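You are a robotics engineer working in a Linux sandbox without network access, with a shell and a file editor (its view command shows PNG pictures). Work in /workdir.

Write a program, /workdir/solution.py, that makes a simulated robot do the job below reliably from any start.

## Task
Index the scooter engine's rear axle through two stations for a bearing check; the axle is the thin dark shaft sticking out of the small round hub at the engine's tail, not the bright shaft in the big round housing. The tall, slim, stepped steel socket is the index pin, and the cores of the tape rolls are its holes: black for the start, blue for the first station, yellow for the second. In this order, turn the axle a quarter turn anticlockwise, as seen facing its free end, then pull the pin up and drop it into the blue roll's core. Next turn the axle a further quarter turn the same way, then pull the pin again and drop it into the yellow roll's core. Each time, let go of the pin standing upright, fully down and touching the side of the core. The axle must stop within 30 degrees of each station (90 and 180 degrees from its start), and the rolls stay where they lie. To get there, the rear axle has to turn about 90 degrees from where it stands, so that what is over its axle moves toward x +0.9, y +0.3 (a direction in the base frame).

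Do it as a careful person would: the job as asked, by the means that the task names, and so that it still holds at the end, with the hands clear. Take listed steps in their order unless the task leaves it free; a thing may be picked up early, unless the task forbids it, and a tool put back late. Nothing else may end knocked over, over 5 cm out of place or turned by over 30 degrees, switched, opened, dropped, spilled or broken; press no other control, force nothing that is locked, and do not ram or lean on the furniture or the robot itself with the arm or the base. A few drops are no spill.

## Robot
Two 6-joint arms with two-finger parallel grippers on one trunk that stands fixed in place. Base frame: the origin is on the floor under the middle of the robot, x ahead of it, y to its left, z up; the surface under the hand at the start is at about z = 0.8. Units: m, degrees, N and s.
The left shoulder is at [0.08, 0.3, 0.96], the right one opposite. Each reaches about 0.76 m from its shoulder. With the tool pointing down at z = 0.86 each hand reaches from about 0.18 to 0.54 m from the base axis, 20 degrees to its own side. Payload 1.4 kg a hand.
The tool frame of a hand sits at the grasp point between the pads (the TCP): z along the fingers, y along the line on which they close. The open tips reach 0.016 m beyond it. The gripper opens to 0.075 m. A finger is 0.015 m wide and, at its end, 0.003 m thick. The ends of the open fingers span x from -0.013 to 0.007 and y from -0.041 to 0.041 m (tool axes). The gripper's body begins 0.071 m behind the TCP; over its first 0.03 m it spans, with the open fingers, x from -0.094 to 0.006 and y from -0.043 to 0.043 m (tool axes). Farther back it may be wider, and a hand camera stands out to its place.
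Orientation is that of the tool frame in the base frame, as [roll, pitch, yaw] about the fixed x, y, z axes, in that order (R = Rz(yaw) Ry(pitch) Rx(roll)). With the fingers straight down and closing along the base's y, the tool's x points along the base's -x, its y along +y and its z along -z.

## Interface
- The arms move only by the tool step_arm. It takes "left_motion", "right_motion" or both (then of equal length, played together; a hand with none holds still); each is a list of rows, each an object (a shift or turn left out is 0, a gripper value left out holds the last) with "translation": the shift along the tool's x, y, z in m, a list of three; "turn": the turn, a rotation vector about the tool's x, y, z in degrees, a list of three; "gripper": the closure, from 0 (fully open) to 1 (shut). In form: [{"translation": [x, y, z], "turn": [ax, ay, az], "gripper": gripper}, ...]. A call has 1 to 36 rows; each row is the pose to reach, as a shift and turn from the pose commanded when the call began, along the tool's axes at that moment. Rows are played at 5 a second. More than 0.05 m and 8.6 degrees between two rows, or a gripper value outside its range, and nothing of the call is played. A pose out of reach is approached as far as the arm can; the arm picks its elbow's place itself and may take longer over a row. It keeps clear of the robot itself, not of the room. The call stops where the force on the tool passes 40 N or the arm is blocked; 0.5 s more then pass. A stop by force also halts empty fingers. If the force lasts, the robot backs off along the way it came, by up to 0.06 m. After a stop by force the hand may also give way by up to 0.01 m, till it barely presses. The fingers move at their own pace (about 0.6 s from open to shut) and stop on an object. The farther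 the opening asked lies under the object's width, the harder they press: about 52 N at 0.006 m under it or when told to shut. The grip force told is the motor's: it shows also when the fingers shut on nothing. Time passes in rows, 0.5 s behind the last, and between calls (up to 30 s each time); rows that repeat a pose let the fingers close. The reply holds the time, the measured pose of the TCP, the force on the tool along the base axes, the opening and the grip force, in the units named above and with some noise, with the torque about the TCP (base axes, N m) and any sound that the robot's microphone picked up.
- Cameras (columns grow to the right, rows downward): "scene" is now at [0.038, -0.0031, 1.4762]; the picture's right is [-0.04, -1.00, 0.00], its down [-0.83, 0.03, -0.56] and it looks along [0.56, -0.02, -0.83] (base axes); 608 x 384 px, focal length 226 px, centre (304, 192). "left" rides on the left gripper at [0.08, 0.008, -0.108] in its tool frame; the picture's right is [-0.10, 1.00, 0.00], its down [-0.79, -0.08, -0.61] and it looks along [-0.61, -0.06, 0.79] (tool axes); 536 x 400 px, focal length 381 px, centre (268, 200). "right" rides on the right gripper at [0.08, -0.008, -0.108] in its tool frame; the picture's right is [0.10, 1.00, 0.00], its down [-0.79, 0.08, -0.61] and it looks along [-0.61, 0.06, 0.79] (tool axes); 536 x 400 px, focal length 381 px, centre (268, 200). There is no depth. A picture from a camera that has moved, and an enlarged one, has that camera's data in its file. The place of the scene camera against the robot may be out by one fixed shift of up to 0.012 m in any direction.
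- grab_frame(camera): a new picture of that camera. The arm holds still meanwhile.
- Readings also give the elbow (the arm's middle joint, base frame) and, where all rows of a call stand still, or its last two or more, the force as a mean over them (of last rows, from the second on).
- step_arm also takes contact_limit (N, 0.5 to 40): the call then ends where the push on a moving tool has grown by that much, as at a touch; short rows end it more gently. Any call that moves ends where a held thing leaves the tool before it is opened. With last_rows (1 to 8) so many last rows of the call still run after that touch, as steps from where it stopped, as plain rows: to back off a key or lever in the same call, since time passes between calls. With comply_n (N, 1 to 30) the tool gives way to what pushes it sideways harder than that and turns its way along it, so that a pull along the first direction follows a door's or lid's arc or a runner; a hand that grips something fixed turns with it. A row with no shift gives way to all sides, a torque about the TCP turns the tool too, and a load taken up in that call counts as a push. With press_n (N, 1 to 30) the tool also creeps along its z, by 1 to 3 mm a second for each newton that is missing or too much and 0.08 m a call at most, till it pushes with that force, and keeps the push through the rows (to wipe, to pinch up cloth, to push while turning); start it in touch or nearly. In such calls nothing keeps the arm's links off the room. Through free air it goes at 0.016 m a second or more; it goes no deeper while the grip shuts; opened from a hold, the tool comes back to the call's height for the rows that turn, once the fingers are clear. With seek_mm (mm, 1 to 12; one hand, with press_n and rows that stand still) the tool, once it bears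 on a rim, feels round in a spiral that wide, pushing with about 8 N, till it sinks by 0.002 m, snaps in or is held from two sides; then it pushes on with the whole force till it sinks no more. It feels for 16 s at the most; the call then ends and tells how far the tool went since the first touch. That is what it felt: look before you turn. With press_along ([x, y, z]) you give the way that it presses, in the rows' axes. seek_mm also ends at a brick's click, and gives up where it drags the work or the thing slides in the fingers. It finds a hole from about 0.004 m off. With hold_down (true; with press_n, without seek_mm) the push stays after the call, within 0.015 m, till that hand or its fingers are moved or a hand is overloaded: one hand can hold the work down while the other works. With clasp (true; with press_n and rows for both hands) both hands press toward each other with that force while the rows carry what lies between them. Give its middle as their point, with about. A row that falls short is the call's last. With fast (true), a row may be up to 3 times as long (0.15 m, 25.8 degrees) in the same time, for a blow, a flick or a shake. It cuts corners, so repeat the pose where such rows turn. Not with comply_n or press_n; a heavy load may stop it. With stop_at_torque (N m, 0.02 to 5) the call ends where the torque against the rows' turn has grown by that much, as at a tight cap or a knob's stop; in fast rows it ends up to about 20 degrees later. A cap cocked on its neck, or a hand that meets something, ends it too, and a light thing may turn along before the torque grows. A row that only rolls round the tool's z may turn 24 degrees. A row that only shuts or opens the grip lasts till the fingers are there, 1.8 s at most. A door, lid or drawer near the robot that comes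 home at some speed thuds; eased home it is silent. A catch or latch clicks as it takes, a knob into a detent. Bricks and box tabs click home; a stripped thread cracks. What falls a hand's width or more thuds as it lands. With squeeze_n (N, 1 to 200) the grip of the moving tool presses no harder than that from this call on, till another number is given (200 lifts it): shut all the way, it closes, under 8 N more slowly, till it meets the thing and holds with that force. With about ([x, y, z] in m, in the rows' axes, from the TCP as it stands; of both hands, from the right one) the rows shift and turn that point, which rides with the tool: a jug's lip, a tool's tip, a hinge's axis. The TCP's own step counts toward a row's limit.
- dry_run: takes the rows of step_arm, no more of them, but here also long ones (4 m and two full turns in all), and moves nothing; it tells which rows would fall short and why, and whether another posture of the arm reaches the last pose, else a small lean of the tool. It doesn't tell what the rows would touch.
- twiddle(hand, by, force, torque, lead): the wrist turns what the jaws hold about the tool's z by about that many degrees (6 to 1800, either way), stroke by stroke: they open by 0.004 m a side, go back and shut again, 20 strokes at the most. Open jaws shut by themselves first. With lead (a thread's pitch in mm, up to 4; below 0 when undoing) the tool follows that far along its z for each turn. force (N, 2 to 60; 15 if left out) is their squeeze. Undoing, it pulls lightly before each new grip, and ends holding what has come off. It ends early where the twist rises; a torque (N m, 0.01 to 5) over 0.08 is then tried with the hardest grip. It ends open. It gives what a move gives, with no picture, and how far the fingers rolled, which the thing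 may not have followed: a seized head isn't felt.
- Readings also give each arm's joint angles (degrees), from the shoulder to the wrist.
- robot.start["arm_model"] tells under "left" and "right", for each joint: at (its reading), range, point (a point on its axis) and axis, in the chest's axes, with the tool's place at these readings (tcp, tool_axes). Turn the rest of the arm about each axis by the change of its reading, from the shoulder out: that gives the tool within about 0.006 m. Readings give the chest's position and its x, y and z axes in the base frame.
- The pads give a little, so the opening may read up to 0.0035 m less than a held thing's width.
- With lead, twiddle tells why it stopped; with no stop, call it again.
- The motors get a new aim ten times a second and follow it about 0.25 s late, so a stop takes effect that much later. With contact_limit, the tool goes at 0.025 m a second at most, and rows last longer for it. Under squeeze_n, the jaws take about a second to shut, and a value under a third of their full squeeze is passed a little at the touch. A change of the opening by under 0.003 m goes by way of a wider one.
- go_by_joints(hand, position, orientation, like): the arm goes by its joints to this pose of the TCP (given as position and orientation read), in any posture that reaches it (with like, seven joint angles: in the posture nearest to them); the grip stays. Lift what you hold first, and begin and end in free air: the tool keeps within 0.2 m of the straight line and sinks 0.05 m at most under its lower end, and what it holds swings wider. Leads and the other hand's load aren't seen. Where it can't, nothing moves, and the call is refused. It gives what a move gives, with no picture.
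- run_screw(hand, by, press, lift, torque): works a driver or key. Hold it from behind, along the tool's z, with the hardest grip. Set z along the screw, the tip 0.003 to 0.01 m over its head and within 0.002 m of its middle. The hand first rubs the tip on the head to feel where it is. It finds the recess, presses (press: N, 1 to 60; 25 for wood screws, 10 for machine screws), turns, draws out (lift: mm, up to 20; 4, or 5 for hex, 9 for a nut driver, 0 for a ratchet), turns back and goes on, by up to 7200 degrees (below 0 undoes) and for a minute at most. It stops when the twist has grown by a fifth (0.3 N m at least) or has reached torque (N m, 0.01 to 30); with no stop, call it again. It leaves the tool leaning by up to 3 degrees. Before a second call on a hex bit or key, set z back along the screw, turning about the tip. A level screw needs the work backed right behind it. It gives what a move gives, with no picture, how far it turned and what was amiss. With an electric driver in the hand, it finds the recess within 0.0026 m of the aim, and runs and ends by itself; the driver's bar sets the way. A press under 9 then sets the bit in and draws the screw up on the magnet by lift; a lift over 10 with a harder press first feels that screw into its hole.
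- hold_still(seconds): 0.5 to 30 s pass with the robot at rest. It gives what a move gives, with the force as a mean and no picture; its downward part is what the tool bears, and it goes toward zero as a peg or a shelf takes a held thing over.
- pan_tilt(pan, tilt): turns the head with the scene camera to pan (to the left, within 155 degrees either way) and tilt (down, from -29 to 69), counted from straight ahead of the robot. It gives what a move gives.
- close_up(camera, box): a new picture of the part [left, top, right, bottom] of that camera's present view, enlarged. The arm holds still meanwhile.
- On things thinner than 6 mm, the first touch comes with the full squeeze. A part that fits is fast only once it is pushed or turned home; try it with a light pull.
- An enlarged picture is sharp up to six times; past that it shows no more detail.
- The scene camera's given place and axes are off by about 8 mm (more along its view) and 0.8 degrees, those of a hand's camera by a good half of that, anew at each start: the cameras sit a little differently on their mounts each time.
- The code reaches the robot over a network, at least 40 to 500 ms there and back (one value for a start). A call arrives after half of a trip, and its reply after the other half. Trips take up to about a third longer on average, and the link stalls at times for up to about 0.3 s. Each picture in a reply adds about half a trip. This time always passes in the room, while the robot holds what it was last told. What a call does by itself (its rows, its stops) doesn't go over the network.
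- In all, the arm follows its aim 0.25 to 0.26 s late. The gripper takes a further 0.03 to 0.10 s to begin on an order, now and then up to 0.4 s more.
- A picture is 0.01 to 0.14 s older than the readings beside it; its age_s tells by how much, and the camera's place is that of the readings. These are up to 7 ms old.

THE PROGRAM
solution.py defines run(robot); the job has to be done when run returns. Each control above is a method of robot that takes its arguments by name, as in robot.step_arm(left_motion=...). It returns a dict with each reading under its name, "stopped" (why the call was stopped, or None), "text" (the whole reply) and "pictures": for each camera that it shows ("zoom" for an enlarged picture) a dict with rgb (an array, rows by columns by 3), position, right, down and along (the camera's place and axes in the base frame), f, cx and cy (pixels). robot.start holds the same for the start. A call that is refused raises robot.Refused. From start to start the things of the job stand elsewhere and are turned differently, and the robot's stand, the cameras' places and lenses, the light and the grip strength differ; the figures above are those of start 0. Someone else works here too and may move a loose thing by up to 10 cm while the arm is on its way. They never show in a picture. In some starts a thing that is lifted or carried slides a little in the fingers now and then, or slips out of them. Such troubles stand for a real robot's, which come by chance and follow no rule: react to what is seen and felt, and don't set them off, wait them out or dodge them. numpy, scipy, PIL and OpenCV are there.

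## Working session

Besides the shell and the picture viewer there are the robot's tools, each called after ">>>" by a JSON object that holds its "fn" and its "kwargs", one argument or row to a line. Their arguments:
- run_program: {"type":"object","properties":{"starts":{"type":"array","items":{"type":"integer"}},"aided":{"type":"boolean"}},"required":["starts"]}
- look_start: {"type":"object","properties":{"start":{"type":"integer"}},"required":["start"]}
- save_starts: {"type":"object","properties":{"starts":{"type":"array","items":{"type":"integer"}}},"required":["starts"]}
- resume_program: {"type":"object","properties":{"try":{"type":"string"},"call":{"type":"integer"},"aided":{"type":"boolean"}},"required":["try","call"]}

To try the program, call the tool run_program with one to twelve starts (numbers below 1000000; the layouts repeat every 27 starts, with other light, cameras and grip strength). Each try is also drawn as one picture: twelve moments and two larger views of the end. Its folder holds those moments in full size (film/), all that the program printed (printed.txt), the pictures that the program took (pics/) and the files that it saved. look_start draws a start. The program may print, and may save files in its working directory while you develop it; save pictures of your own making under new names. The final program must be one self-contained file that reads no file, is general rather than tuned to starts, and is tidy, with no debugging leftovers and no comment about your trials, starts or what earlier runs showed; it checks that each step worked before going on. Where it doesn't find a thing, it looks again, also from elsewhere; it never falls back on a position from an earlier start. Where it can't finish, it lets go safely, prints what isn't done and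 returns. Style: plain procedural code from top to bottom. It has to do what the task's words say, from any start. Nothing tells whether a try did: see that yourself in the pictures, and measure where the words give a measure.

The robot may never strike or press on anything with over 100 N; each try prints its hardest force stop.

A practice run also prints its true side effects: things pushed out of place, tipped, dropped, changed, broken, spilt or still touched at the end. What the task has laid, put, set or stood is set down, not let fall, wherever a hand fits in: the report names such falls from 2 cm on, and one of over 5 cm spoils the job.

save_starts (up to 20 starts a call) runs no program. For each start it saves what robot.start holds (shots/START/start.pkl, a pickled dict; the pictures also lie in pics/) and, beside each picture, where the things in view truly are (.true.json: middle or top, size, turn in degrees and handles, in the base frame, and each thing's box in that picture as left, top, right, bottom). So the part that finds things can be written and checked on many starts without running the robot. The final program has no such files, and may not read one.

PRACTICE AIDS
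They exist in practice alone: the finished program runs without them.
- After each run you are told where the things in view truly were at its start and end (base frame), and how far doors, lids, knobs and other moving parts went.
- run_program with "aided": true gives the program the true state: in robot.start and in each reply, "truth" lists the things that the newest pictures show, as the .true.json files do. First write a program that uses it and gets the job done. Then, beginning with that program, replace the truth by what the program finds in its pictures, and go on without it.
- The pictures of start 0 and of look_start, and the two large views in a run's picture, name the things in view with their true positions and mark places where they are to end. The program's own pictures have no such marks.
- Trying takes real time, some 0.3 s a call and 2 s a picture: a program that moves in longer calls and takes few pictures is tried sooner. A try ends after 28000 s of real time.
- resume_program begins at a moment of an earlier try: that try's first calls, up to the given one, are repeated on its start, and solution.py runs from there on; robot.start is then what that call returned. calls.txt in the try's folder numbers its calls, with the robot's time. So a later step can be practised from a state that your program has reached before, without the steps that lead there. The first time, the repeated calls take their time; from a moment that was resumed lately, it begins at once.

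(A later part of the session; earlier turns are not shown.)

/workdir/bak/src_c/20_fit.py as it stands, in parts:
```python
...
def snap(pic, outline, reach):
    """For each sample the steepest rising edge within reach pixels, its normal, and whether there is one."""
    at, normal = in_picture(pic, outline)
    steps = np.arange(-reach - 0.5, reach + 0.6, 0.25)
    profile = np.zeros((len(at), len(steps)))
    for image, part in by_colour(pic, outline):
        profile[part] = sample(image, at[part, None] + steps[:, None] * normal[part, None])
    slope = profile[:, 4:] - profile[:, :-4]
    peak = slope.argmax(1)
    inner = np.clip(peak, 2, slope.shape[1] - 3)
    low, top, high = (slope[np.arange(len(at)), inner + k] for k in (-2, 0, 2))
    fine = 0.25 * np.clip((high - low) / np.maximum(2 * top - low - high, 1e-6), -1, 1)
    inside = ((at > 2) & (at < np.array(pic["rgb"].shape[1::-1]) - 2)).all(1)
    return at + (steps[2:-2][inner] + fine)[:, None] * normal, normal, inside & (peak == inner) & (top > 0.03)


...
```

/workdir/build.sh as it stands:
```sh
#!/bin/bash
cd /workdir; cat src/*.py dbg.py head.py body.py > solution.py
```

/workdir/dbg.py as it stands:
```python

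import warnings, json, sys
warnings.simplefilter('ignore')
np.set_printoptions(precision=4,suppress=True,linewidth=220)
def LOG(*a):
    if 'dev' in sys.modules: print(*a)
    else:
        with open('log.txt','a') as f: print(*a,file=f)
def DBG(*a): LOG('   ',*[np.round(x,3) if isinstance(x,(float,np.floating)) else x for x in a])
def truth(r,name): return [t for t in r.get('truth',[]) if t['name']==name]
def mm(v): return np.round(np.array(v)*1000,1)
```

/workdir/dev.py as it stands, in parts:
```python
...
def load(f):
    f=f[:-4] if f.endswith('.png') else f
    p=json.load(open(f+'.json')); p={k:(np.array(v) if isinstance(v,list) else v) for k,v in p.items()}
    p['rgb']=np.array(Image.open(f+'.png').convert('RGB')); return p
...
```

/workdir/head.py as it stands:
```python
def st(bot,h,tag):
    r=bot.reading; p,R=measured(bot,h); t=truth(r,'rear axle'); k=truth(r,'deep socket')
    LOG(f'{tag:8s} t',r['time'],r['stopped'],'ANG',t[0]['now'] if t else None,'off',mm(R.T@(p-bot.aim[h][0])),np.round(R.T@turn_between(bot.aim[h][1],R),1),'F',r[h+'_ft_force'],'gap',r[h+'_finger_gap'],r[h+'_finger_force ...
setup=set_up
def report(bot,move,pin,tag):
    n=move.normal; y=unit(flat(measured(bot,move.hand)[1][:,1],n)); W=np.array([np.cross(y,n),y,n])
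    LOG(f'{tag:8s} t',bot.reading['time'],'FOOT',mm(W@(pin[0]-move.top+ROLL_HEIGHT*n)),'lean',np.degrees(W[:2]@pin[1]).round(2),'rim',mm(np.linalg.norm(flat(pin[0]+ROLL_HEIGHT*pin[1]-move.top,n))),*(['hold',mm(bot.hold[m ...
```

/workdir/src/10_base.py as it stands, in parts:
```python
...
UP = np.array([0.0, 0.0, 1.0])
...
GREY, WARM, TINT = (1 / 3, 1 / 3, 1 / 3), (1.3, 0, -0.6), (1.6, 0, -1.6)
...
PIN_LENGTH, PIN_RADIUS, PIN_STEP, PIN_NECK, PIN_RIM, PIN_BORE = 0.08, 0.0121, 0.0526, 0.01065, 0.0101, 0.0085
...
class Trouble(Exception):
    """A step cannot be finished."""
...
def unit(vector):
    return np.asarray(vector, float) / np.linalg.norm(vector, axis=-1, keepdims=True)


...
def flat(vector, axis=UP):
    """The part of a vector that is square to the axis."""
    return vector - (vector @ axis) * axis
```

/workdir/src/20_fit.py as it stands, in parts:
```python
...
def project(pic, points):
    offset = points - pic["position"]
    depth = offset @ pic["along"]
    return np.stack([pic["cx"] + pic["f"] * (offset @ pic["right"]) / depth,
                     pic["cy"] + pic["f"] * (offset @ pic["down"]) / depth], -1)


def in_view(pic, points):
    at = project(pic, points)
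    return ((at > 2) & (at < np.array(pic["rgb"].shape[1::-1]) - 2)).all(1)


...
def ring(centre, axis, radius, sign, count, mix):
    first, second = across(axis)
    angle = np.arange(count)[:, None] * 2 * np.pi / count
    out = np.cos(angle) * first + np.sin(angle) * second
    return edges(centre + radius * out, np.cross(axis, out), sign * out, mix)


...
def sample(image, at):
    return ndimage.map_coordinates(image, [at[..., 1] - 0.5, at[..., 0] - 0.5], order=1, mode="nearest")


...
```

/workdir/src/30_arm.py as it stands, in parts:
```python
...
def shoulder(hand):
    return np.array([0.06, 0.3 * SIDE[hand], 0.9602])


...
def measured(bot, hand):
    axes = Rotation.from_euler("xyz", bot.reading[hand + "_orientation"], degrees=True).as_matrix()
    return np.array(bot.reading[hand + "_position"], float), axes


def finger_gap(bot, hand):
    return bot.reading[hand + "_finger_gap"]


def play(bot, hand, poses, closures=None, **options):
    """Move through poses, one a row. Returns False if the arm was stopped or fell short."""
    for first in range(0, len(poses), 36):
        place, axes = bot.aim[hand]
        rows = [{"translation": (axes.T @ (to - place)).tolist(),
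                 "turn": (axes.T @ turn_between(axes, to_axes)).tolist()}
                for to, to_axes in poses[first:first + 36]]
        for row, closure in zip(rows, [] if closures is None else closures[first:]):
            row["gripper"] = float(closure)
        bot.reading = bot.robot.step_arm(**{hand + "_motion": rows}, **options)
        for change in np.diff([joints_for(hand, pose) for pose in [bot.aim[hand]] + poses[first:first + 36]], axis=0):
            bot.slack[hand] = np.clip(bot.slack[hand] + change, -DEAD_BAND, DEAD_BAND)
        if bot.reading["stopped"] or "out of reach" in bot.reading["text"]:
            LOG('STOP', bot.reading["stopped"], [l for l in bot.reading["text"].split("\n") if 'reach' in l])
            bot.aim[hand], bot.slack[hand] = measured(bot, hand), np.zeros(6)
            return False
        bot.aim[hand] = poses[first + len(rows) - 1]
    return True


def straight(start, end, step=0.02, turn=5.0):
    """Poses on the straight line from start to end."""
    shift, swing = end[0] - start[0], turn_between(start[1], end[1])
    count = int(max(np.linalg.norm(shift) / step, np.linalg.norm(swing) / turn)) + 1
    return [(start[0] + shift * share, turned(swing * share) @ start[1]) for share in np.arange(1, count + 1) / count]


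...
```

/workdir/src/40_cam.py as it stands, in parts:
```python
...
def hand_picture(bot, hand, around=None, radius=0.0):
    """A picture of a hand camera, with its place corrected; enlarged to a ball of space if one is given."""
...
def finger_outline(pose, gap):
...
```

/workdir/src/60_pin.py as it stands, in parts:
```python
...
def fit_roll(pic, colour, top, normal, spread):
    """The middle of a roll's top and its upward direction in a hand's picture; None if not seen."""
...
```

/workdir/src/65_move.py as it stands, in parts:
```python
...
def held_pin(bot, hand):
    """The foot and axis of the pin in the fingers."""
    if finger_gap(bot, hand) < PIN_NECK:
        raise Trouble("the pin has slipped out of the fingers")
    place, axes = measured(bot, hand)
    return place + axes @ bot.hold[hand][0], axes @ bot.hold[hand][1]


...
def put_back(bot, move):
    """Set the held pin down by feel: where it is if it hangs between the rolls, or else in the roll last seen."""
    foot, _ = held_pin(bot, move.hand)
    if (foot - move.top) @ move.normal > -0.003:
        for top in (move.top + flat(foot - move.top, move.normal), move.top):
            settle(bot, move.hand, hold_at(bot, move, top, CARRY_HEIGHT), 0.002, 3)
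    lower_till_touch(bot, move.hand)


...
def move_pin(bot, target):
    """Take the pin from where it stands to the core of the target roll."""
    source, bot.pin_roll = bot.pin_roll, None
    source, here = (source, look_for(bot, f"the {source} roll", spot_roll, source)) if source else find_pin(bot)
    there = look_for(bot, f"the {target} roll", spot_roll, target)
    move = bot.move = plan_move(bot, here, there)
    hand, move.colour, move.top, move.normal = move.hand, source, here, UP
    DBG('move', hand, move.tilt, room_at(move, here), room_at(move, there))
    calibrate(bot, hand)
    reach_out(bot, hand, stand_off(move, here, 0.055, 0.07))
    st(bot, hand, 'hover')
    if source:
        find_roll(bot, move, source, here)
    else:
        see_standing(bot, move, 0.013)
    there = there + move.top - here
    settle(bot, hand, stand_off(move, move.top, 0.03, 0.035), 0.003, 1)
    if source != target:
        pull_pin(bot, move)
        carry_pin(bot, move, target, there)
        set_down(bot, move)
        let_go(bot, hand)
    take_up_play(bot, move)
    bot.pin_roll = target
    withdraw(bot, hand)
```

View /workdir/my/a.png

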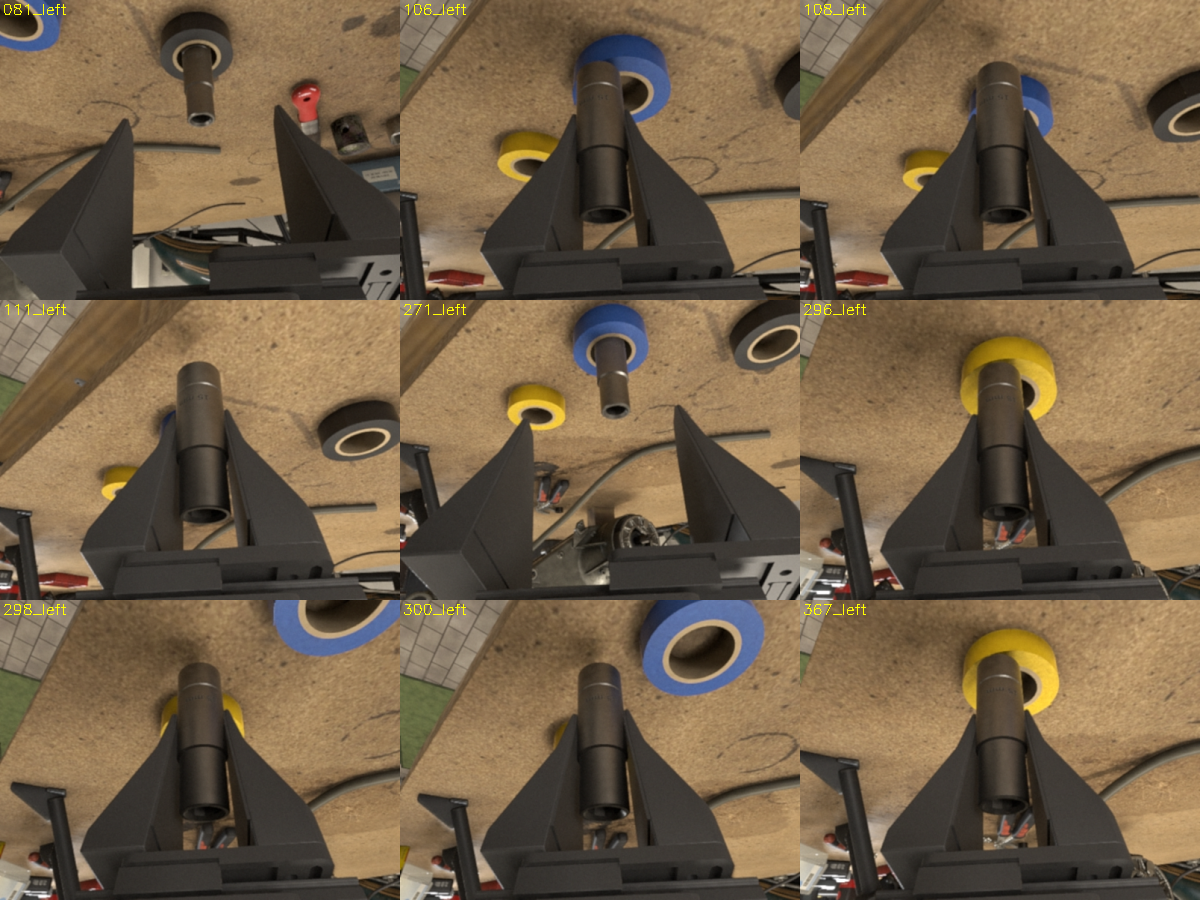

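```bash
cd /workdir && grep -n -A22 "^def fit_roll" src/*.py | cut -d- -f3- | head -30; grep -n -A26 "^def carry_pin" src/*.py | cut -d- -f3-; grep -n -A14 "^def find_roll" src/*.py | cut -d- -f3-; cat > t62.py <<'EOF'
from dev import *
for n,col,top in [('106_left','blue',[0.361,0.046,0.819]),('296_left','yellow',[0.381,-0.074,0.819]),('367_left','yellow',[0.381,-0.074,0.819])]:
    p=load(f'runs/055_start150/pics/{n}.png')
    for d in ([0,0,0],[0.01,0,0.01],[-0.01,0.01,0.015],[0,-0.01,0.02]):
        print(n,d,fit_roll(p,col,np.array(top)+d,UP,0.04))
EOF
python3 t62.py
```

```text
src/60_pin.py:3:def fit_roll(pic, colour, top, normal, spread):
    """The middle of a roll's top and its upward direction in a hand's picture; None if not seen."""
    pixels = int(spread * pic["f"] / np.linalg.norm(top - pic["position"])) + 2
    depths = np.linspace(-1, 1, 9) * min(spread, 0.03)
    score, shift = search(pic, roll_outline(pic, top, normal, colour), pixels, depths, 1.5)
    x, quality = fit(pic, lambda x: roll_outline(pic, top + shift + x[:3], leaned(normal, x[3:]), colour),
                     [0.005] * 3 + [0.05] * 2, (6, 3, 2))
    top, normal = top + shift + x[:3], leaned(normal, x[3:])
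    tape, core = (ring(top, normal, radius, 1, 48, GREY)[:, 0] for radius in (0.026, 0.019))
    shown = in_view(pic, tape) & in_view(pic, core)
    if shown.mean() < 0.3:
        return None
    tape, core = (np.median(colours(pic, points[shown]), axis=0) for points in (tape, core))
    seen = min(TAPE_COLOUR, key=lambda name: abs((tape - core - TAPE_COLOUR[name]) @ TINT))
    DBG('roll', colour, score, quality, mm(top), np.degrees(normal[:2]).round(1), 'tape', (tape - core).round(2), seen)
    return (top, normal) if min(score / 0.3, quality / 0.4) > (1 + shown.mean()) / 2 and seen == colour else None


def grid(first, first_steps, second, second_steps):
    """All shifts by so many steps along one way and so many along another."""
    return np.stack(np.meshgrid(first_steps, second_steps), -1).reshape(-1, 2) @ [first, second]


src/65_move.py:141:def carry_pin(bot, move, colour, top):
    """Carry the pin, low over the bench, to over the roll that lies about here. Look on the way whether it slides."""
    hand = move.hand
    end = top - 0.001 * move.tilt * unit(flat(top - shoulder(hand)))
    for place in np.linspace(move.top, end, int(np.linalg.norm(end - move.top) / 0.03) + 2)[1:]:
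        arrived = nudge(bot, hand, hold_at(bot, move, place, CARRY_HEIGHT))
        st(bot, hand, 'carried')
        foot, axis = held_pin(bot, hand)
        if not arrived:
            raise Trouble("the arm was stopped while it carried the pin")
        seen = fit_held(hand_picture(bot, hand, [foot, foot + PIN_LENGTH * axis], 0.022), foot, axis)
        note_hold(bot, hand, seen, axis)
        check_hold(bot, hand)
        if (foot - seen) @ axis > 0.005:
            settle(bot, hand, hold_at(bot, move, place, CARRY_HEIGHT), 0.003, 2)
    find_roll(bot, move, colour, top)
    settle(bot, hand, hold_at(bot, move, move.top, CARRY_HEIGHT - 0.003), 0.003, 2)


def set_down(bot, move):
    """Lower the pin into the core, bring it to the side just over the bench, and go on down till it stands."""
    shifts = pushes = 0
    for _ in range(24):
        height, off = see_held(bot, move)
        if height < -0.0035:
            raise Trouble("the pin is not seen clearly in the fingers")
        if height < 0.001 * max(pushes, 1):
src/65_move.py:27:def find_roll(bot, move, colour, top):
    """Find a roll with the hand's camera: from where the hand is, or else from farther back."""
    for spread in (0.04, 0.08, 0.12):
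        roll = fit_roll(hand_picture(bot, move.hand), colour, top, move.normal, spread)
        if roll is not None:
            move.colour, (move.top, move.normal) = colour, roll
            return
        place, axes = bot.aim[move.hand]
        play(bot, move.hand, straight((place, axes), (place - 0.035 * unit(flat(axes[:, 2])), axes), 0.015))
    raise Trouble(f"the hand did not find the {colour} roll")


def look_closely(bot, move, foot):
    """A close-up of the roll and of a pin with its foot about here. Updates where the roll is."""
    for _ in range(2):
    roll blue 0.43 0.529 [362.1  58.6 806.3] [ 6.1 -2. ] tape [-0.14 -0.01 -0.03] black
106_left [0, 0, 0] None
    roll blue 0.433 0.529 [362.   58.6 806.4] [ 6.1 -1.9] tape [-0.14 -0.01 -0.03] black
106_left [0.01, 0, 0.01] None
    roll blue 0.428 0.529 [362.   58.6 806.4] [ 6.2 -1.9] tape [-0.14 -0.01 -0.03] black
106_left [-0.01, 0.01, 0.015] None
    roll blue 0.421 0.522 [362.1  58.6 806.3] [ 6.1 -1.9] tape [-0.14 -0.01 -0.03] black
106_left [0, -0.01, 0.02] None
    roll yellow 0.37 0.375 [386.6 -58.2 805. ] [ 5.5 -2. ] tape [ 0.57  0.53 -0.06] yellow
296_left [0, 0, 0] None
    roll yellow 0.378 0.338 [386.1 -58.1 805.5] [ 3.7 -2. ] tape [ 0.57  0.54 -0.05] yellow
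296_left [0.01, 0, 0.01] None
    roll yellow 0.361 0.375 [386.7 -58.4 804.6] [ 4.9 -2.1] tape [ 0.56  0.53 -0.05] yellow
296_left [-0.01, 0.01, 0.015] None
    roll yellow 0.356 0.368 [386.5 -58.2 805.2] [ 5.3 -2. ] tape [ 0.57  0.53 -0.06] yellow
296_left [0, -0.01, 0.02] None
    roll yellow 0.403 0.412 [386.2 -57.5 806.1] [ 6.5 -2.4] tape [ 0.57  0.55 -0.06] yellow
367_left [0, 0, 0] (array([ 0.3862, -0.0575,  0.8061]), array([ 0.1136, -0.0418,  0.9926]))
    roll yellow 0.407 0.397 [386.3 -57.5 806. ] [ 6.3 -2.5] tape [ 0.57  0.55 -0.06] yellow
367_left [0.01, 0, 0.01] None
    roll yellow 0.406 0.419 [386.4 -57.6 805.7] [ 6.2 -2.8] tape [ 0.55  0.53 -0.07] yellow
367_left [-0.01, 0.01, 0.015] (array([ 0.3864, -0.0576,  0.8057]), array([ 0.1086, -0.0495,  0.9929]))
    roll yellow 0.383 0.338 [386.1 -57.8 805.6] [ 3.9 -2.8] tape [ 0.59  0.56 -0.01] yellow
367_left [0, -0.01, 0.02] None
```

```bash
cd /workdir && cat > solution.py <<'EOF'
def run(robot):
    r = robot.start
    print(r["stopped"], r["left_ft_force"], r["left_wrist_torque"], r["left_finger_gap"], r["left_position"], r["left_orientation"])
EOF
python3 - <<'EOF'
import glob,re,numpy as np
A=[];B=[];F=[]
for f in glob.glob('/workdir/runs/*/log.txt'):
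    n=int(f.split('/')[-2][:3])
    if n<24: continue
    L=open(f).read().split('\n')
    for i,l in enumerate(L):
        m=re.match(r'\s+roll (\w+) ([\d.]+) ([\d.]+) .* (\w+)$',l)
        if m:
            prev=' '.join(L[max(i-3,0):i])
            (A if 'carried' in prev and 'roll' not in L[i-1] else B).append((float(m[2]),float(m[3]),m[1]==m[4]))
        m=re.match(r'turned .* F (\[.*?\]) ',l)
        if m: F.append(np.linalg.norm(eval(m[1])))
for X in (A,B):
    X=np.array(X); print(len(X),np.percentile(X[:,0],[0,1,5,50]),np.percentile(X[:,1],[0,1,5,50]),(X[:,2]==0).sum())
print(len(F),np.percentile(F,[50,90,99,100]))
EOF
```

```text
114 [0.142  0.1493 0.1843 0.5515] [0.147  0.169  0.2545 0.618 ] 9
1715 [0.097 0.37  0.546 0.627] [0.096   0.46412 0.618   0.721  ] 19
52 [ 6.04446577 12.13006414 19.05433464 19.20781091]
```

>>> {"fn": "resume_program", "kwargs": {
  "try": "055_start148",
  "call": 36
}}

```text
start 148: the program ran to its end; ended at 50 s after 0 calls; force stops 0; side effects: rear axle is still touched; picture: runs/056_start148/film.png
truly, at the start (base frame, m): rear axle middle [0.708, -0.137, 0.909], turned to 0.0 degrees (shut 0.0, open 360.0); deep socket middle [0.4, 0.2, 0.84], turned -90.0 degrees; insulating tape middle [0.425, 0.047, 0.809], turned -84.0 degrees; insulating tape middle [0.346, -0.043, 0.809], turned -8.0 degrees; lighter flint wheel middle [0.276, -0.487, 0.865], turned to -0.0 degrees (shut 0.0, open 360.0); lighter gas key middle [0.271, -0.489, 0.859], slid to -0.0 (shut 0.0, open 0.003); lighter middle [0.279, -0.487, 0.834], turned -165.0 degrees; engine spark plug middle [0.354, -0.346, 1.173], turned to 0.0 degrees (shut 0.0, open 360.0); centre stand middle [0.362, -0.306, 0.905], turned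 to -0.0 degrees (shut 85.0, open 0.0); crankcase bolt middle [0.406, -0.283, 1.082], turned -161.0 degrees; insulating tape middle [0.4, 0.2, 0.809], turned -90.0 degrees; clear box lid middle [0.331, -0.653, 0.854], turned to 69.0 degrees (shut 0.0, open 170.0); ratchet middle [0.388, -0.572, 0.811], turned 129.0 degrees; crankcase bolt middle [0.452, -0.257, 1.145], turned -161.0 degrees; clear plastic box middle [0.313, -0.67, 0.811], turned 132.0 degrees; crankshaft middle [0.464, -0.228, 1.063], turned to 0.0 degrees (shut 0.0, open 360.0)
truly, at the end (base frame, m): rear axle middle [0.708, -0.137, 0.909], turned to 56.3 degrees (shut 0.0, open 360.0); deep socket middle [0.4, 0.2, 0.84], turned -90.0 degrees; insulating tape middle [0.425, 0.047, 0.809], turned -84.0 degrees; insulating tape middle [0.346, -0.043, 0.809], turned -8.0 degrees; grey hose middle [0.534, -0.058, 0.844]; lighter flint wheel middle [0.276, -0.487, 0.865], turned to -0.0 degrees (shut 0.0, open 360.0); lighter gas key middle [0.271, -0.489, 0.859], slid to -0.0 (shut 0.0, open 0.003); pliers handle middle [0.578, -0.268, 0.81], turned to -0.0 degrees (shut -3.0, open 28.0); centre stand middle [0.362, -0.306, 0.905], turned to -0.0 degrees (shut 85.0, open 0.0); brake cable middle [0.923, -0.098, 0.865]; engine spark plug middle [0.354, -0.346, 1.173], turned to 0.0 degrees (shut 0.0, open 360.0); water pump pliers middle [0.581, -0.284, 0.809], turned -90.0 degrees; lighter middle [0.279, -0.487, 0.834], turned -165.0 degrees; scooter engine middle [0.581, -0.326, 1.034], turned -161.0 degrees; crankshaft middle [0.464, -0.228, 1.063], turned to 0.0 degrees (shut 0.0, open 360.0); short string of old sealant middle [0.461, -0.298, 0.802]
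truly, parts that move: rear axle turns from 0 (shut) to 360 (open) degrees: 0 at the start, 0 to 56.3 on the way, 56.3 at the end; lighter flint wheel turns from 0 (shut) to 360 (open) degrees: -0 at the start, -0 to -0 on the way, -0 at the end; lighter gas key slides from 0 (shut) to 3 (open) mm: -0 at the start, -0 to -0 on the way, -0 at the end; engine spark plug turns from 0 (shut) to 360 (open) degrees: 0 at the start, 0 to 0 on the way, 0 at the end; centre stand turns from 85 (shut) to 0 (open) degrees: -0 at the start, -0 to -0 on the way, -0 at the end; clear box lid turns from 0 (shut) to 170 (open) degrees: 69 at the start, 69 to 69 on the way, 69 at the end; crankshaft turns from 0 (shut) to 360 (open) degrees: 0 at the start, 0 to 0 on the way, 0 at the end; ratchet reversing lever turns from -25 (shut) to 25 (open) degrees: 25 at the start, 25 to 25 on the way, 25 at the end
None [-4.4, 3.0, 0.5] [0.36, -0.04, 0.05] 0.0158 [0.702, -0.1173, 0.9112] [96.2, 21.7, 42.2]
```

>>> {"fn": "resume_program", "kwargs": {
  "try": "055_start148",
  "call": 186
}}

```text
start 148: the program ran to its end; ended at 231 s after 0 calls; force stops 0; side effects: none; picture: runs/057_start148/film.png
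truly, at the start (base frame, m): rear axle middle [0.708, -0.137, 0.909], turned to 0.0 degrees (shut 0.0, open 360.0); deep socket middle [0.4, 0.2, 0.84], turned -90.0 degrees; insulating tape middle [0.425, 0.047, 0.809], turned -84.0 degrees; insulating tape middle [0.346, -0.043, 0.809], turned -8.0 degrees; lighter flint wheel middle [0.276, -0.487, 0.865], turned to -0.0 degrees (shut 0.0, open 360.0); lighter gas key middle [0.271, -0.489, 0.859], slid to -0.0 (shut 0.0, open 0.003); lighter middle [0.279, -0.487, 0.834], turned -165.0 degrees; engine spark plug middle [0.354, -0.346, 1.173], turned to 0.0 degrees (shut 0.0, open 360.0); centre stand middle [0.362, -0.306, 0.905], turned to -0.0 degrees (shut 85.0, open 0.0); crankcase bolt middle [0.406, -0.283, 1.082], turned -161.0 degrees; insulating tape middle [0.4, 0.2, 0.809], turned -90.0 degrees; clear box lid middle [0.331, -0.653, 0.854], turned to 69.0 degrees (shut 0.0, open 170.0); ratchet middle [0.388, -0.572, 0.811], turned 129.0 degrees; crankcase bolt middle [0.452, -0.257, 1.145], turned -161.0 degrees; clear plastic box middle [0.313, -0.67, 0.811], turned 132.0 degrees; crankshaft middle [0.464, -0.228, 1.063], turned to 0.0 degrees (shut 0.0, open 360.0)
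truly, at the end (base frame, m): rear axle middle [0.708, -0.137, 0.909], turned to 174.1 degrees (shut 0.0, open 360.0); deep socket middle [0.425, 0.051, 0.84], turned -116.0 degrees; insulating tape middle [0.423, 0.046, 0.809], turned -83.0 degrees; insulating tape middle [0.346, -0.043, 0.809], turned -8.0 degrees; lighter flint wheel middle [0.276, -0.487, 0.865], turned to -0.0 degrees (shut 0.0, open 360.0); lighter gas key middle [0.271, -0.489, 0.859], slid to -0.0 (shut 0.0, open 0.003); centre stand middle [0.362, -0.306, 0.905], turned to -0.0 degrees (shut 85.0, open 0.0); engine spark plug middle [0.354, -0.346, 1.173], turned to 0.0 degrees (shut 0.0, open 360.0); lighter middle [0.279, -0.487, 0.834], turned -165.0 degrees; crankshaft middle [0.464, -0.228, 1.063], turned to 0.0 degrees (shut 0.0, open 360.0); crankcase bolt middle [0.452, -0.257, 1.145], turned -161.0 degrees; insulating tape middle [0.399, 0.2, 0.809], turned -90.0 degrees; long string of old sealant middle [0.454, -0.303, 0.802]; ratchet middle [0.388, -0.572, 0.811], turned 129.0 degrees; short string of old sealant middle [0.461, -0.298, 0.802]; crankcase bolt middle [0.485, -0.282, 1.182], turned -161.0 degrees
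truly, parts that move: rear axle turns from 0 (shut) to 360 (open) degrees: 0 at the start, 0 to 174.1 on the way, 174.1 at the end; lighter flint wheel turns from 0 (shut) to 360 (open) degrees: -0 at the start, -0 to -0 on the way, -0 at the end; lighter gas key slides from 0 (shut) to 3 (open) mm: -0 at the start, -0 to -0 on the way, -0 at the end; engine spark plug turns from 0 (shut) to 360 (open) degrees: 0 at the start, 0 to 0 on the way, 0 at the end; centre stand turns from 85 (shut) to 0 (open) degrees: -0 at the start, -0 to -0 on the way, -0 at the end; clear box lid turns from 0 (shut) to 170 (open) degrees: 69 at the start, 69 to 69 on the way, 69 at the end; crankshaft turns from 0 (shut) to 360 (open) degrees: 0 at the start, 0 to 0 on the way, 0 at the end; pliers handle turns from -3 (shut) to 28 (open) degrees: -0 at the start, -0 to -0 on the way, -0 at the end
None [2.3, -1.1, 2.0] [-0.03, 0.02, 0.02] 0.075 [0.1814, 0.3702, 1.0141] [180.0, 12.0, -150.5]
```

```bash
cd /workdir && cp -r src bak/src_h && cat > edit1.py <<'EOF'
import glob
files={f:open(f).read() for f in sorted(glob.glob('src/*.py'))}
def rep(old,new):
    hits=[f for f,s in files.items() if old in s]
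    assert len(hits)==1 and files[hits[0]].count(old)==1,(old,hits)
    files[hits[0]]=files[hits[0]].replace(old,new)
rep('''    return ((at > 2) & (at < np.array(pic["rgb"].shape[1::-1]) - 2)).all(1)
''','''    inside = ((at > 2) & (at < np.array(pic["rgb"].shape[1::-1]) - 2)).all(1)
    return inside & (sample(pic["covered"], at) == 0) if "covered" in pic else inside
''')
rep('''def find_roll(bot, move, colour, top):
    """Find a roll with the hand's camera: from where the hand is, or else from farther back."""
    for spread in (0.04, 0.08, 0.12):
        roll = fit_roll(hand_picture(bot, move.hand), colour, top, move.normal, spread)
        if roll is not None:
            move.colour, (move.top, move.normal) = colour, roll
            return
        place, axes = bot.aim[move.hand]
        play(bot, move.hand, straight((place, axes), (place - 0.035 * unit(flat(axes[:, 2])), axes), 0.015))
    raise Trouble(f"the hand did not find the {colour} roll")
''','''def mark_covered(bot, hand, pic):
    """Mark the part of a hand's picture that its fingers and the pin between them cover."""
    foot, axis = held_pin(bot, hand)
    pin = np.concatenate([ring(end, axis, PIN_RADIUS, 1, 12, GREY) for end in (foot, foot + PIN_LENGTH * axis)])
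    pic["covered"] = np.zeros(pic["rgb"].shape[:2], np.uint8)
    for outline in (pin, finger_outline(measured(bot, hand), finger_gap(bot, hand))):
        cv2.fillConvexPoly(pic["covered"], cv2.convexHull(project(pic, outline[:, 0]).astype(np.int32)), 1)


def find_roll(bot, move, colour, top, back):
    """Find a roll with the hand's camera: from where the hand is, or else from farther along the way back."""
    hand = move.hand
    for spread, step in ((0.04, 0.0), (0.08, 0.035), (0.12, 0.035)):
        if step:
            place, axes = bot.aim[hand]
            play(bot, hand, straight((place, axes), (place + step * unit(flat(back)), axes), 0.015))
        pic = hand_picture(bot, hand)
        if bot.hold[hand] is not None:
            mark_covered(bot, hand, pic)
            DBG('covered', SHOW(pic))
        roll = fit_roll(pic, colour, top, move.normal, spread)
        if roll is not None:
            move.colour, (move.top, move.normal) = colour, roll
            return
    raise Trouble(f"the hand did not find the {colour} roll")
''')
rep('''    find_roll(bot, move, colour, top)
    settle''','''    find_roll(bot, move, colour, top, move.top - end)
    settle''')
rep('find_roll(bot, move, source, here)','find_roll(bot, move, source, here, shoulder(hand) - here)')
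rep('''    if (foot - move.top) @ move.normal > -0.003:
        for top in (move.top + flat(foot - move.top, move.normal), move.top):''','''    if foot[2] > move.top[2] - 0.003:
        for top in (move.top + flat(foot - move.top), move.top):''')
rep("DBG('roll', colour, score, quality,","DBG('roll', colour, score, quality, shown.mean(),")
rep('''        if bot.reading["stopped"] or "out of reach" in bot.reading["text"]:
''','''        DBG('FORCE', WHO(), bot.reading['time'], bot.reading[hand + '_ft_force'], bot.reading['stopped']) if bot.reading['stopped'] or np.linalg.norm(bot.reading[hand + '_ft_force']) > 14 else None
        if bot.reading["stopped"] or "out of reach" in bot.reading["text"]:
''')
for f,s in files.items(): open(f,'w').write(s)
EOF
python3 edit1.py && cat >> dbg.py <<'EOF'
def WHO():
    import inspect
    return '<'.join(f.function for f in inspect.stack()[2:5])
_n=[0]
def SHOW(pic):
    _n[0]+=1; im=pic['rgb'].copy(); c,_=cv2.findContours(pic['covered'],cv2.RETR_LIST,cv2.CHAIN_APPROX_NONE)
    cv2.drawContours(im,c,-1,(0,255,0),1); cv2.imwrite(f'covered{_n[0]}.png',im[...,::-1]); return _n[0]
EOF
: > body.py; ./build.sh && python3 -c "import ast;ast.parse(open('solution.py').read())" && grep -n "bot.hold\[hand\] = \|bot.hold = " src/*.py
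```

```text
src/65_move.py:84:    bot.hold[hand] = (foot - place) @ axes, unit(axis @ axes * [1, 0, 1])
src/65_move.py:129:    bot.hold[hand] = None
src/90_run.py:13:    bot.hold = {hand: None for hand in SIDE}
src/90_run.py:24:        bot.hold[hand] = None
```

>>> {"fn": "run_program", "kwargs": {
  "starts": [148,149,150],
  "aided": true
}}

```text
start 148: the program ran to its end; ended at 324 s after 269 calls; force stops 1, the hardest at 40 N; side effects: none; picture: runs/058_start148/film.png
truly, at the start (base frame, m): rear axle middle [0.708, -0.137, 0.909], turned to 0.0 degrees (shut 0.0, open 360.0); deep socket middle [0.4, 0.2, 0.84], turned -90.0 degrees; insulating tape middle [0.425, 0.047, 0.809], turned -84.0 degrees; insulating tape middle [0.346, -0.043, 0.809], turned -8.0 degrees; lighter flint wheel middle [0.276, -0.487, 0.865], turned to -0.0 degrees (shut 0.0, open 360.0); lighter gas key middle [0.271, -0.489, 0.859], slid to -0.0 (shut 0.0, open 0.003); lighter middle [0.279, -0.487, 0.834], turned -165.0 degrees; engine spark plug middle [0.354, -0.346, 1.173], turned to 0.0 degrees (shut 0.0, open 360.0); centre stand middle [0.362, -0.306, 0.905], turned to -0.0 degrees (shut 85.0, open 0.0); crankcase bolt middle [0.406, -0.283, 1.082], turned -161.0 degrees; insulating tape middle [0.4, 0.2, 0.809], turned -90.0 degrees; clear box lid middle [0.331, -0.653, 0.854], turned to 69.0 degrees (shut 0.0, open 170.0); ratchet middle [0.388, -0.572, 0.811], turned 129.0 degrees; crankcase bolt middle [0.452, -0.257, 1.145], turned -161.0 degrees; clear plastic box middle [0.313, -0.67, 0.811], turned 132.0 degrees; crankshaft middle [0.464, -0.228, 1.063], turned to 0.0 degrees (shut 0.0, open 360.0)
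truly, at the end (base frame, m): rear axle middle [0.708, -0.138, 0.909], turned to 179.1 degrees (shut 0.0, open 360.0); deep socket middle [0.352, -0.041, 0.84], turned -133.0 degrees; insulating tape middle [0.423, 0.049, 0.809], turned -83.0 degrees; insulating tape middle [0.347, -0.043, 0.809], turned -8.0 degrees; lighter flint wheel middle [0.276, -0.487, 0.865], turned to -0.0 degrees (shut 0.0, open 360.0); lighter gas key middle [0.271, -0.489, 0.859], slid to -0.0 (shut 0.0, open 0.003); centre stand middle [0.362, -0.306, 0.905], turned to -0.0 degrees (shut 85.0, open 0.0); engine spark plug middle [0.354, -0.346, 1.173], turned to 0.0 degrees (shut 0.0, open 360.0); lighter middle [0.279, -0.487, 0.834], turned -165.0 degrees; crankcase bolt middle [0.406, -0.283, 1.082], turned -161.0 degrees; crankshaft middle [0.464, -0.228, 1.063], turned to 0.0 degrees (shut 0.0, open 360.0); crankcase bolt middle [0.452, -0.257, 1.145], turned -161.0 degrees; insulating tape middle [0.399, 0.2, 0.809], turned -90.0 degrees; long string of old sealant middle [0.454, -0.303, 0.802]; ratchet middle [0.388, -0.572, 0.811], turned 129.0 degrees; short string of old sealant middle [0.461, -0.298, 0.802]
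truly, parts that move: rear axle turns from 0 (shut) to 360 (open) degrees: 0 at the start, 0 to 179.1 on the way, 179.1 at the end; lighter flint wheel turns from 0 (shut) to 360 (open) degrees: -0 at the start, -0 to -0 on the way, -0 at the end; lighter gas key slides from 0 (shut) to 3 (open) mm: -0 at the start, -0 to -0 on the way, -0 at the end; engine spark plug turns from 0 (shut) to 360 (open) degrees: 0 at the start, 0 to 0 on the way, 0 at the end; centre stand turns from 85 (shut) to 0 (open) degrees: -0 at the start, -0 to -0 on the way, -0 at the end; clear box lid turns from 0 (shut) to 170 (open) degrees: 69 at the start, 69 to 69 on the way, 69 at the end; crankshaft turns from 0 (shut) to 360 (open) degrees: 0 at the start, 0 to 0 on the way, 0 at the end; ratchet reversing lever turns from -25 (shut) to 25 (open) degrees: 25 at the start, 25 to 25 on the way, 25 at the end
Trouble: the pin has slid too far in the fingers
Done.

start 149: the program ran to its end; ended at 286 s after 246 calls; force stops 0; side effects: none; picture: runs/058_start149/film.png
truly, at the start (base frame, m): rear axle middle [0.708, -0.137, 0.909], turned to 0.0 degrees (shut 0.0, open 360.0); deep socket middle [0.4, 0.2, 0.84], turned -90.0 degrees; insulating tape middle [0.343, 0.106, 0.809], turned -162.0 degrees; insulating tape middle [0.39, -0.057, 0.809], turned -94.0 degrees; lighter flint wheel middle [0.276, -0.487, 0.865], turned to -0.0 degrees (shut 0.0, open 360.0); lighter gas key middle [0.271, -0.489, 0.859], slid to -0.0 (shut 0.0, open 0.003); lighter middle [0.279, -0.487, 0.834], turned -165.0 degrees; centre stand middle [0.362, -0.306, 0.905], turned to -0.0 degrees (shut 85.0, open 0.0); crankcase bolt middle [0.406, -0.283, 1.082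], turned -161.0 degrees; insulating tape middle [0.4, 0.2, 0.809], turned -90.0 degrees; clear box lid middle [0.331, -0.653, 0.854], turned to 69.0 degrees (shut 0.0, open 170.0); ratchet middle [0.388, -0.572, 0.811], turned 129.0 degrees; crankcase bolt middle [0.46, -0.259, 1.025], turned -161.0 degrees; crankcase bolt middle [0.452, -0.257, 1.145], turned -161.0 degrees; clear plastic box middle [0.313, -0.67, 0.811], turned 132.0 degrees; crankshaft middle [0.464, -0.228, 1.063], turned to 0.0 degrees (shut 0.0, open 360.0)
truly, at the end (base frame, m): rear axle middle [0.707, -0.136, 0.909], turned to 177.9 degrees (shut 0.0, open 360.0); deep socket middle [0.394, -0.055, 0.84], turned -125.0 degrees; insulating tape middle [0.339, 0.109, 0.809], turned -162.0 degrees; insulating tape middle [0.389, -0.058, 0.809], turned -94.0 degrees; lighter flint wheel middle [0.276, -0.487, 0.865], turned to -0.0 degrees (shut 0.0, open 360.0); lighter gas key middle [0.271, -0.489, 0.859], slid to -0.0 (shut 0.0, open 0.003); centre stand middle [0.362, -0.305, 0.905], turned to -0.0 degrees (shut 85.0, open 0.0); lighter middle [0.279, -0.487, 0.834], turned -165.0 degrees; engine spark plug middle [0.355, -0.346, 1.173], turned to 0.0 degrees (shut 0.0, open 360.0); crankcase bolt middle [0.406, -0.282, 1.082], turned -160.0 degrees; crankshaft middle [0.463, -0.227, 1.063], turned to 0.0 degrees (shut 0.0, open 360.0); crankcase bolt middle [0.452, -0.257, 1.145], turned -160.0 degrees; insulating tape middle [0.399, 0.2, 0.809], turned -90.0 degrees; long string of old sealant middle [0.454, -0.303, 0.802]; ratchet middle [0.388, -0.572, 0.811], turned 129.0 degrees; short string of old sealant middle [0.461, -0.298, 0.802]
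truly, parts that move: rear axle turns from 0 (shut) to 360 (open) degrees: 0 at the start, -0.1 to 177.9 on the way, 177.9 at the end; lighter flint wheel turns from 0 (shut) to 360 (open) degrees: -0 at the start, -0 to -0 on the way, -0 at the end; lighter gas key slides from 0 (shut) to 3 (open) mm: -0 at the start, -0 to -0 on the way, -0 at the end; centre stand turns from 85 (shut) to 0 (open) degrees: -0 at the start, -0 to -0 on the way, -0 at the end; clear box lid turns from 0 (shut) to 170 (open) degrees: 69 at the start, 69 to 69 on the way, 69 at the end; crankshaft turns from 0 (shut) to 360 (open) degrees: 0 at the start, 0 to 0 on the way, 0 at the end; ratchet reversing lever turns from -25 (shut) to 25 (open) degrees: 25 at the start, 25 to 25 on the way, 25 at the end; engine spark plug turns from 0 (shut) to 360 (open) degrees: 0 at the start, 0 to 0 on the way, 0 at the end
Done.

start 150: the program ran to its end; ended at 274 s after 242 calls; force stops 0; side effects: none; picture: runs/058_start150/film.png
truly, at the start (base frame, m): rear axle middle [0.758, -0.187, 0.909], turned to 0.0 degrees (shut 0.0, open 360.0); deep socket middle [0.45, 0.15, 0.84], turned -90.0 degrees; insulating tape middle [0.361, 0.046, 0.809], turned -27.0 degrees; insulating tape middle [0.381, -0.074, 0.809], turned 103.0 degrees; centre stand middle [0.412, -0.356, 0.905], turned to -0.0 degrees (shut 85.0, open 0.0); insulating tape middle [0.45, 0.15, 0.809], turned -90.0 degrees; long string of old sealant middle [0.504, -0.353, 0.802]; grey hose middle [0.584, -0.108, 0.844]; water pump pliers middle [0.631, -0.334, 0.809], turned -90.0 degrees; grease brush middle [0.63, 0.24, 0.808], turned 2.0 degrees; gearbox cover middle [0.597, 0.439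, 0.807], turned -86.0 degrees; pliers handle middle [0.628, -0.318, 0.81], turned to -0.0 degrees (shut -3.0, open 28.0); piston middle [0.67, 0.29, 0.823], turned -70.0 degrees; crankcase bolt middle [0.555, -0.291, 1.102], turned -161.0 degrees; crankcase bolt middle [0.502, -0.307, 1.145], turned -161.0 degrees; scooter engine middle [0.631, -0.376, 1.034], turned -161.0 degrees
truly, at the end (base frame, m): rear axle middle [0.758, -0.187, 0.909], turned to 178.1 degrees (shut 0.0, open 360.0); deep socket middle [0.385, -0.071, 0.84], turned -123.0 degrees; insulating tape middle [0.361, 0.047, 0.809], turned -25.0 degrees; insulating tape middle [0.381, -0.074, 0.809], turned 103.0 degrees; centre stand middle [0.412, -0.356, 0.905], turned to -0.0 degrees (shut 85.0, open 0.0); lighter flint wheel middle [0.326, -0.537, 0.865], turned to -0.0 degrees (shut 0.0, open 360.0); lighter gas key middle [0.321, -0.539, 0.859], slid to -0.0 (shut 0.0, open 0.003); engine spark plug middle [0.404, -0.396, 1.173], turned to 0.0 degrees (shut 0.0, open 360.0); lighter middle [0.329, -0.537, 0.834], turned -165.0 degrees; crankcase bolt middle [0.456, -0.333, 1.082], turned -161.0 degrees; crankshaft middle [0.514, -0.278, 1.063], turned to -0.0 degrees (shut 0.0, open 360.0); crankcase bolt middle [0.502, -0.307, 1.145], turned -161.0 degrees; long string of old sealant middle [0.504, -0.353, 0.802]; short string of old sealant middle [0.511, -0.348, 0.802]; crankcase bolt middle [0.535, -0.332, 1.182], turned -161.0 degrees; ratchet middle [0.438, -0.622, 0.811], turned 129.0 degrees
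truly, parts that move: rear axle turns from 0 (shut) to 360 (open) degrees: 0 at the start, 0 to 178.1 on the way, 178.1 at the end; centre stand turns from 85 (shut) to 0 (open) degrees: -0 at the start, -0 to -0 on the way, -0 at the end; pliers handle turns from -3 (shut) to 28 (open) degrees: -0 at the start, -0 to -0 on the way, -0 at the end; engine spark plug turns from 0 (shut) to 360 (open) degrees: 0 at the start, 0 to 0 on the way, 0 at the end; crankshaft turns from 0 (shut) to 360 (open) degrees: 0 at the start, 0 to 0 on the way, -0 at the end; clear box lid turns from 0 (shut) to 170 (open) degrees: 69 at the start, 69 to 69 on the way, 69 at the end; lighter flint wheel turns from 0 (shut) to 360 (open) degrees: -0 at the start, -0 to -0 on the way, -0 at the end; lighter gas key slides from 0 (shut) to 3 (open) mm: -0 at the start, -0 to -0 on the way, -0 at the end
Done.
```

```bash
cd /workdir && for s in 148 149 150; do echo "== $s"; grep -E "FORCE" runs/058_start$s/log.txt | cut -c1-200; grep -A1 "covered" runs/058_start$s/log.txt | grep roll | cut -c1-120; done; ls runs/058_start150 runs/058_start148
```

```text
== 148
    FORCE nudge<settle<turn_axle 23.7 [-11.7, 8.8, 5.4] None
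    FORCE nudge<settle<line_up 25.3 [-13.7, 7.9, 5.0] None
    FORCE turn_axle<run<<module> 37.5 [-13.7, 9.8, 4.6] None
    FORCE nudge<settle<line_up 38.3 [-12.6, 8.8, 4.7] None
    FORCE nudge<settle<line_up 56.5 [12.5, -6.8, -6.3] None
    FORCE slacken<stroke<turn_axle 203.3 [-3.0, 2.1, 0.0] stopped in row 1 (left hand): the force on the tool passed its limit at 40 N (the readings are from after the stop); the commanded pose is now
    FORCE turn_axle<run<<module> 223.5 [-12.2, 8.9, 4.9] None
    roll blue 0.518 0.529 0.438 [427.4  45.9 818. ] [-0.6 -1.1] tape [-0.94 -0.5   0.15] blue
    roll yellow 0.487 0.434 0.458 [349.  -46.1 817.1] [-1.5  0.4] tape [ 0.24  0.2  -0.69] yellow
== 149
    FORCE nudge<settle<line_up 24.2 [-11.6, 7.7, 3.9] None
    FORCE nudge<settle<line_up 52.3 [-12.3, 8.2, 4.3] None
    FORCE nudge<settle<line_up 67.8 [-12.2, 7.0, 4.2] None
    FORCE nudge<settle<line_up 159.8 [-13.5, 9.8, 5.4] None
    FORCE turn_axle<run<<module> 192.8 [-12.8, 8.5, 5.3] None
    FORCE stroke<turn_axle<run 200.8 [13.7, -8.7, -0.2] None
    FORCE slacken<stroke<turn_axle 201.6 [15.6, -10.1, -0.1] None
    FORCE turn_axle<run<<module> 206.2 [-13.1, 8.0, 5.6] None
    roll blue 0.536 0.544 0.479 [342.9  98.4 821.6] [-0.5  1.3] tape [-0.83 -0.43  0.23] blue
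    roll yellow 0.563 0.596 0.688 [387.4 -66.7 823.5] [-2.1  2.6] tape [ 0.19  0.14 -0.59] yellow
== 150
    roll blue 0.487 0.544 0.5 [361.9  58.4 807.7] [ 5.9 -2.1] tape [-0.79 -0.42  0.2 ] blue
    roll yellow 0.403 0.382 0.396 [386.  -58.1 807.9] [ 5.9 -2.1] tape [ 0.19  0.15 -0.62] yellow
runs/058_start148:
calls.txt
covered1.png
covered2.png
film
film.png
log.txt
pics
printed.txt
solution.py

runs/058_start150:
calls.txt
covered1.png
covered2.png
film
film.png
log.txt
pics
printed.txt
solution.py
```

```bash
cd /workdir && n=$(grep -n "FORCE slacken" runs/058_start148/log.txt | cut -d: -f1); sed -n "$((n-8)),$((n+6))p" runs/058_start148/log.txt | cut -c1-330; echo; grep -n -E "^(held|carried|pulled|lifted|closed|gripped)|held|slid" runs/058_start148/log.txt | sed -n 1,22p | cut -c1-210
```

```text
    plan left 85 20 [ 716.7 -139.8  914.1] [-0.36    0.9315 -0.0511] 13.025
    hub 0.733 0.77
    plan left 85 20 [ 713.4 -144.1  913.3] [-0.3573  0.9329 -0.0444] 13.922
    hub 0.658 0.814
    hub 0.542 0.803
    line [-1.7 -0.5 -0.4] [-0.3  0.2 -0.1] [ 33.  87.  35. -37.  74. -93.]
closed   t 198.9 None ANG 88.3 off [ 1.2 -0.9 -0.4] [0.4 0.1 0.4] F [-2.0, 2.7, 0.0] gap 0.0165 50.0 [0.426, 0.051, 0.84] 0 [[0.424, 0.046], [0.346, -0.043]]
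turned   t 202.6 None ANG 117.9 off [0.2 0.1 0.1] [-0.4 -0.1  1.4] F [1.0, 0.5, 0.1] gap 0.0163 50.3 [0.426, 0.051, 0.84] 0 [[0.424, 0.046], [0.346, -0.043]]
    FORCE slacken<stroke<turn_axle 203.3 [-3.0, 2.1, 0.0] stopped in row 1 (left hand): the force on the tool passed its limit at 40 N (the readings are from after the stop); the commanded pose is now the measured one
STOP stopped in row 1 (left hand): the force on the tool passed its limit at 40 N (the readings are from after the stop); the commanded pose is now the measured one []
    hub 0.529 0.871
open     t 205.1 None ANG 118.2 off [-0.2 -0.1  0.1] [ 0.  -0.1  0. ] F [0.5, -0.8, 0.5] gap 0.0747 0.0 [0.426, 0.051, 0.84] 0 [[0.424, 0.046], [0.346, -0.043]]
    stroke 28.951 -1.317 0.36 0.307 119.153
    hub 0.583 0.813
    line [-0.2  1.1  0.4] [-0.3 -0.2  0.4] [ 33.  87.  36. -37.  74. -93.]

13:closed   t 28.7 None ANG 0.1 off [ 1.1  0.1 -0.1] [0.2 0.1 0.1] F [2.9, -1.0, 0.4] gap 0.017 50.0 [0.4, 0.2, 0.84] 0 [[0.425, 0.047], [0.346, -0.043]]
22:closed   t 42.4 None ANG 29.0 off [ 1.1  1.3 -0.3] [-0.3  0.1  0.1] F [-0.6, 0.5, 0.2] gap 0.0158 50.2 [0.4, 0.2, 0.84] 0 [[0.425, 0.047], [0.346, -0.043]]
32:closed   t 60.2 None ANG 55.7 off [ 0.3 -2.1 -0.3] [0.3 0.  0. ] F [-2.1, -0.1, 0.8] gap 0.017 50.1 [0.4, 0.2, 0.84] 0 [[0.425, 0.047], [0.346, -0.043]]
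51:closed   t 93.6 None ANG 88.5 off [ 0.1  0.8 -0.8] [ 0.1 -0.3  0.2] F [-1.6, 1.1, 0.0] gap 0.0235 50.1 [0.4, 0.2, 0.84] 0 [[0.425, 0.047], [0.346, -0.043], [0.4, 0.2]]
53:    pin held 0.39 -36.6 [399.5 200.6 799.9] [ 0.5 -1.6]
54:held     t 96.0 FOOT [-1.2 -0.3  0.9] lean [ 0.54 -0.23] rim 1.1 hold [25.1  0.  78.8] [-19.4  -0. ]
55:TROUBLE the pin has slid too far in the fingers
87:closed   t 132.8 None ANG 88.5 off [5.6 0.3 3.6] [0.1 1.1 0. ] F [-1.6, 1.7, 0.5] gap 0.023 49.9 [0.4, 0.201, 0.84] 0 [[0.425, 0.047], [0.346, -0.043], [0.399, 0.2]]
89:    pin held 0.716 0.0 [398.6 199.6 837. ] [ 0.7 -1.5]
90:held     t 135.0 FOOT [-1.7 -0.8 37.8] lean [ 0.77 -0.08] rim 1.6 hold [13.7 -0.  43.7] [-19.7   0. ]
91:carried  t 136.8 None ANG 88.5 off [5.7 1.7 0.7] [-0.1  0.9 -0.2] F [0.7, 0.2, -1.1] gap 0.023 49.8 [0.403, 0.173, 0.879] 1 [[0.425, 0.047], [0.346, -0.043], [0.399, 0.2]]
92:    pin held 0.767 0.0 [405.4 171.5 838. ] [-0.6 -0.9]
93:carried  t 138.4 None ANG 88.5 off [4.  1.9 1.5] [ 0.1  0.3 -0.3] F [-0.7, 0.7, -1.2] gap 0.023 50.5 [0.402, 0.148, 0.877] 0 [[0.425, 0.047], [0.346, -0.043], [0.399, 0.2]]
94:    pin held 0.77 0.3 [404.2 146.5 835.8] [ 0.1 -1.3]
95:carried  t 139.9 None ANG 88.5 off [3.7 0.6 1.1] [ 0.1  0.2 -0.1] F [-4.1, 3.5, -1.5] gap 0.023 50.2 [0.405, 0.119, 0.877] 0 [[0.425, 0.047], [0.346, -0.043], [0.399, 0.2]]
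96:    pin held 0.714 0.0 [407.5 117.9 836. ] [-0.2 -1.2]
97:carried  t 141.5 None ANG 88.5 off [3.6 1.1 0.7] [-0.1  0.2 -0.1] F [-3.6, 3.0, -2.1] gap 0.023 49.7 [0.408, 0.093, 0.876] 0 [[0.425, 0.047], [0.346, -0.043], [0.399, 0.2]]
98:    pin held 0.683 -0.3 [409.3  90.8 835.2] [-0.  -1.2]
99:carried  t 143.0 None ANG 88.5 off [3.4 1.7 1. ] [-0.2  0.3 -0.3] F [-3.4, 2.2, -1.7] gap 0.023 49.6 [0.411, 0.067, 0.875] 0 [[0.425, 0.047], [0.346, -0.043], [0.399, 0.2]]
100:    pin held 0.65 0.3 [412.9  65.1 834.7] [ 0.1 -1.3]
104:    pin held 0.68 -0.9 [428.1  45.2 835. ] [-0.5 -1.2]
105:held     t 145.0 FOOT [ 1.8  1.5 35. ] lean [-0.17 -0.08] rim 2.3 hold [13.9  0.4 44.3] [-19.7  -0. ]
```

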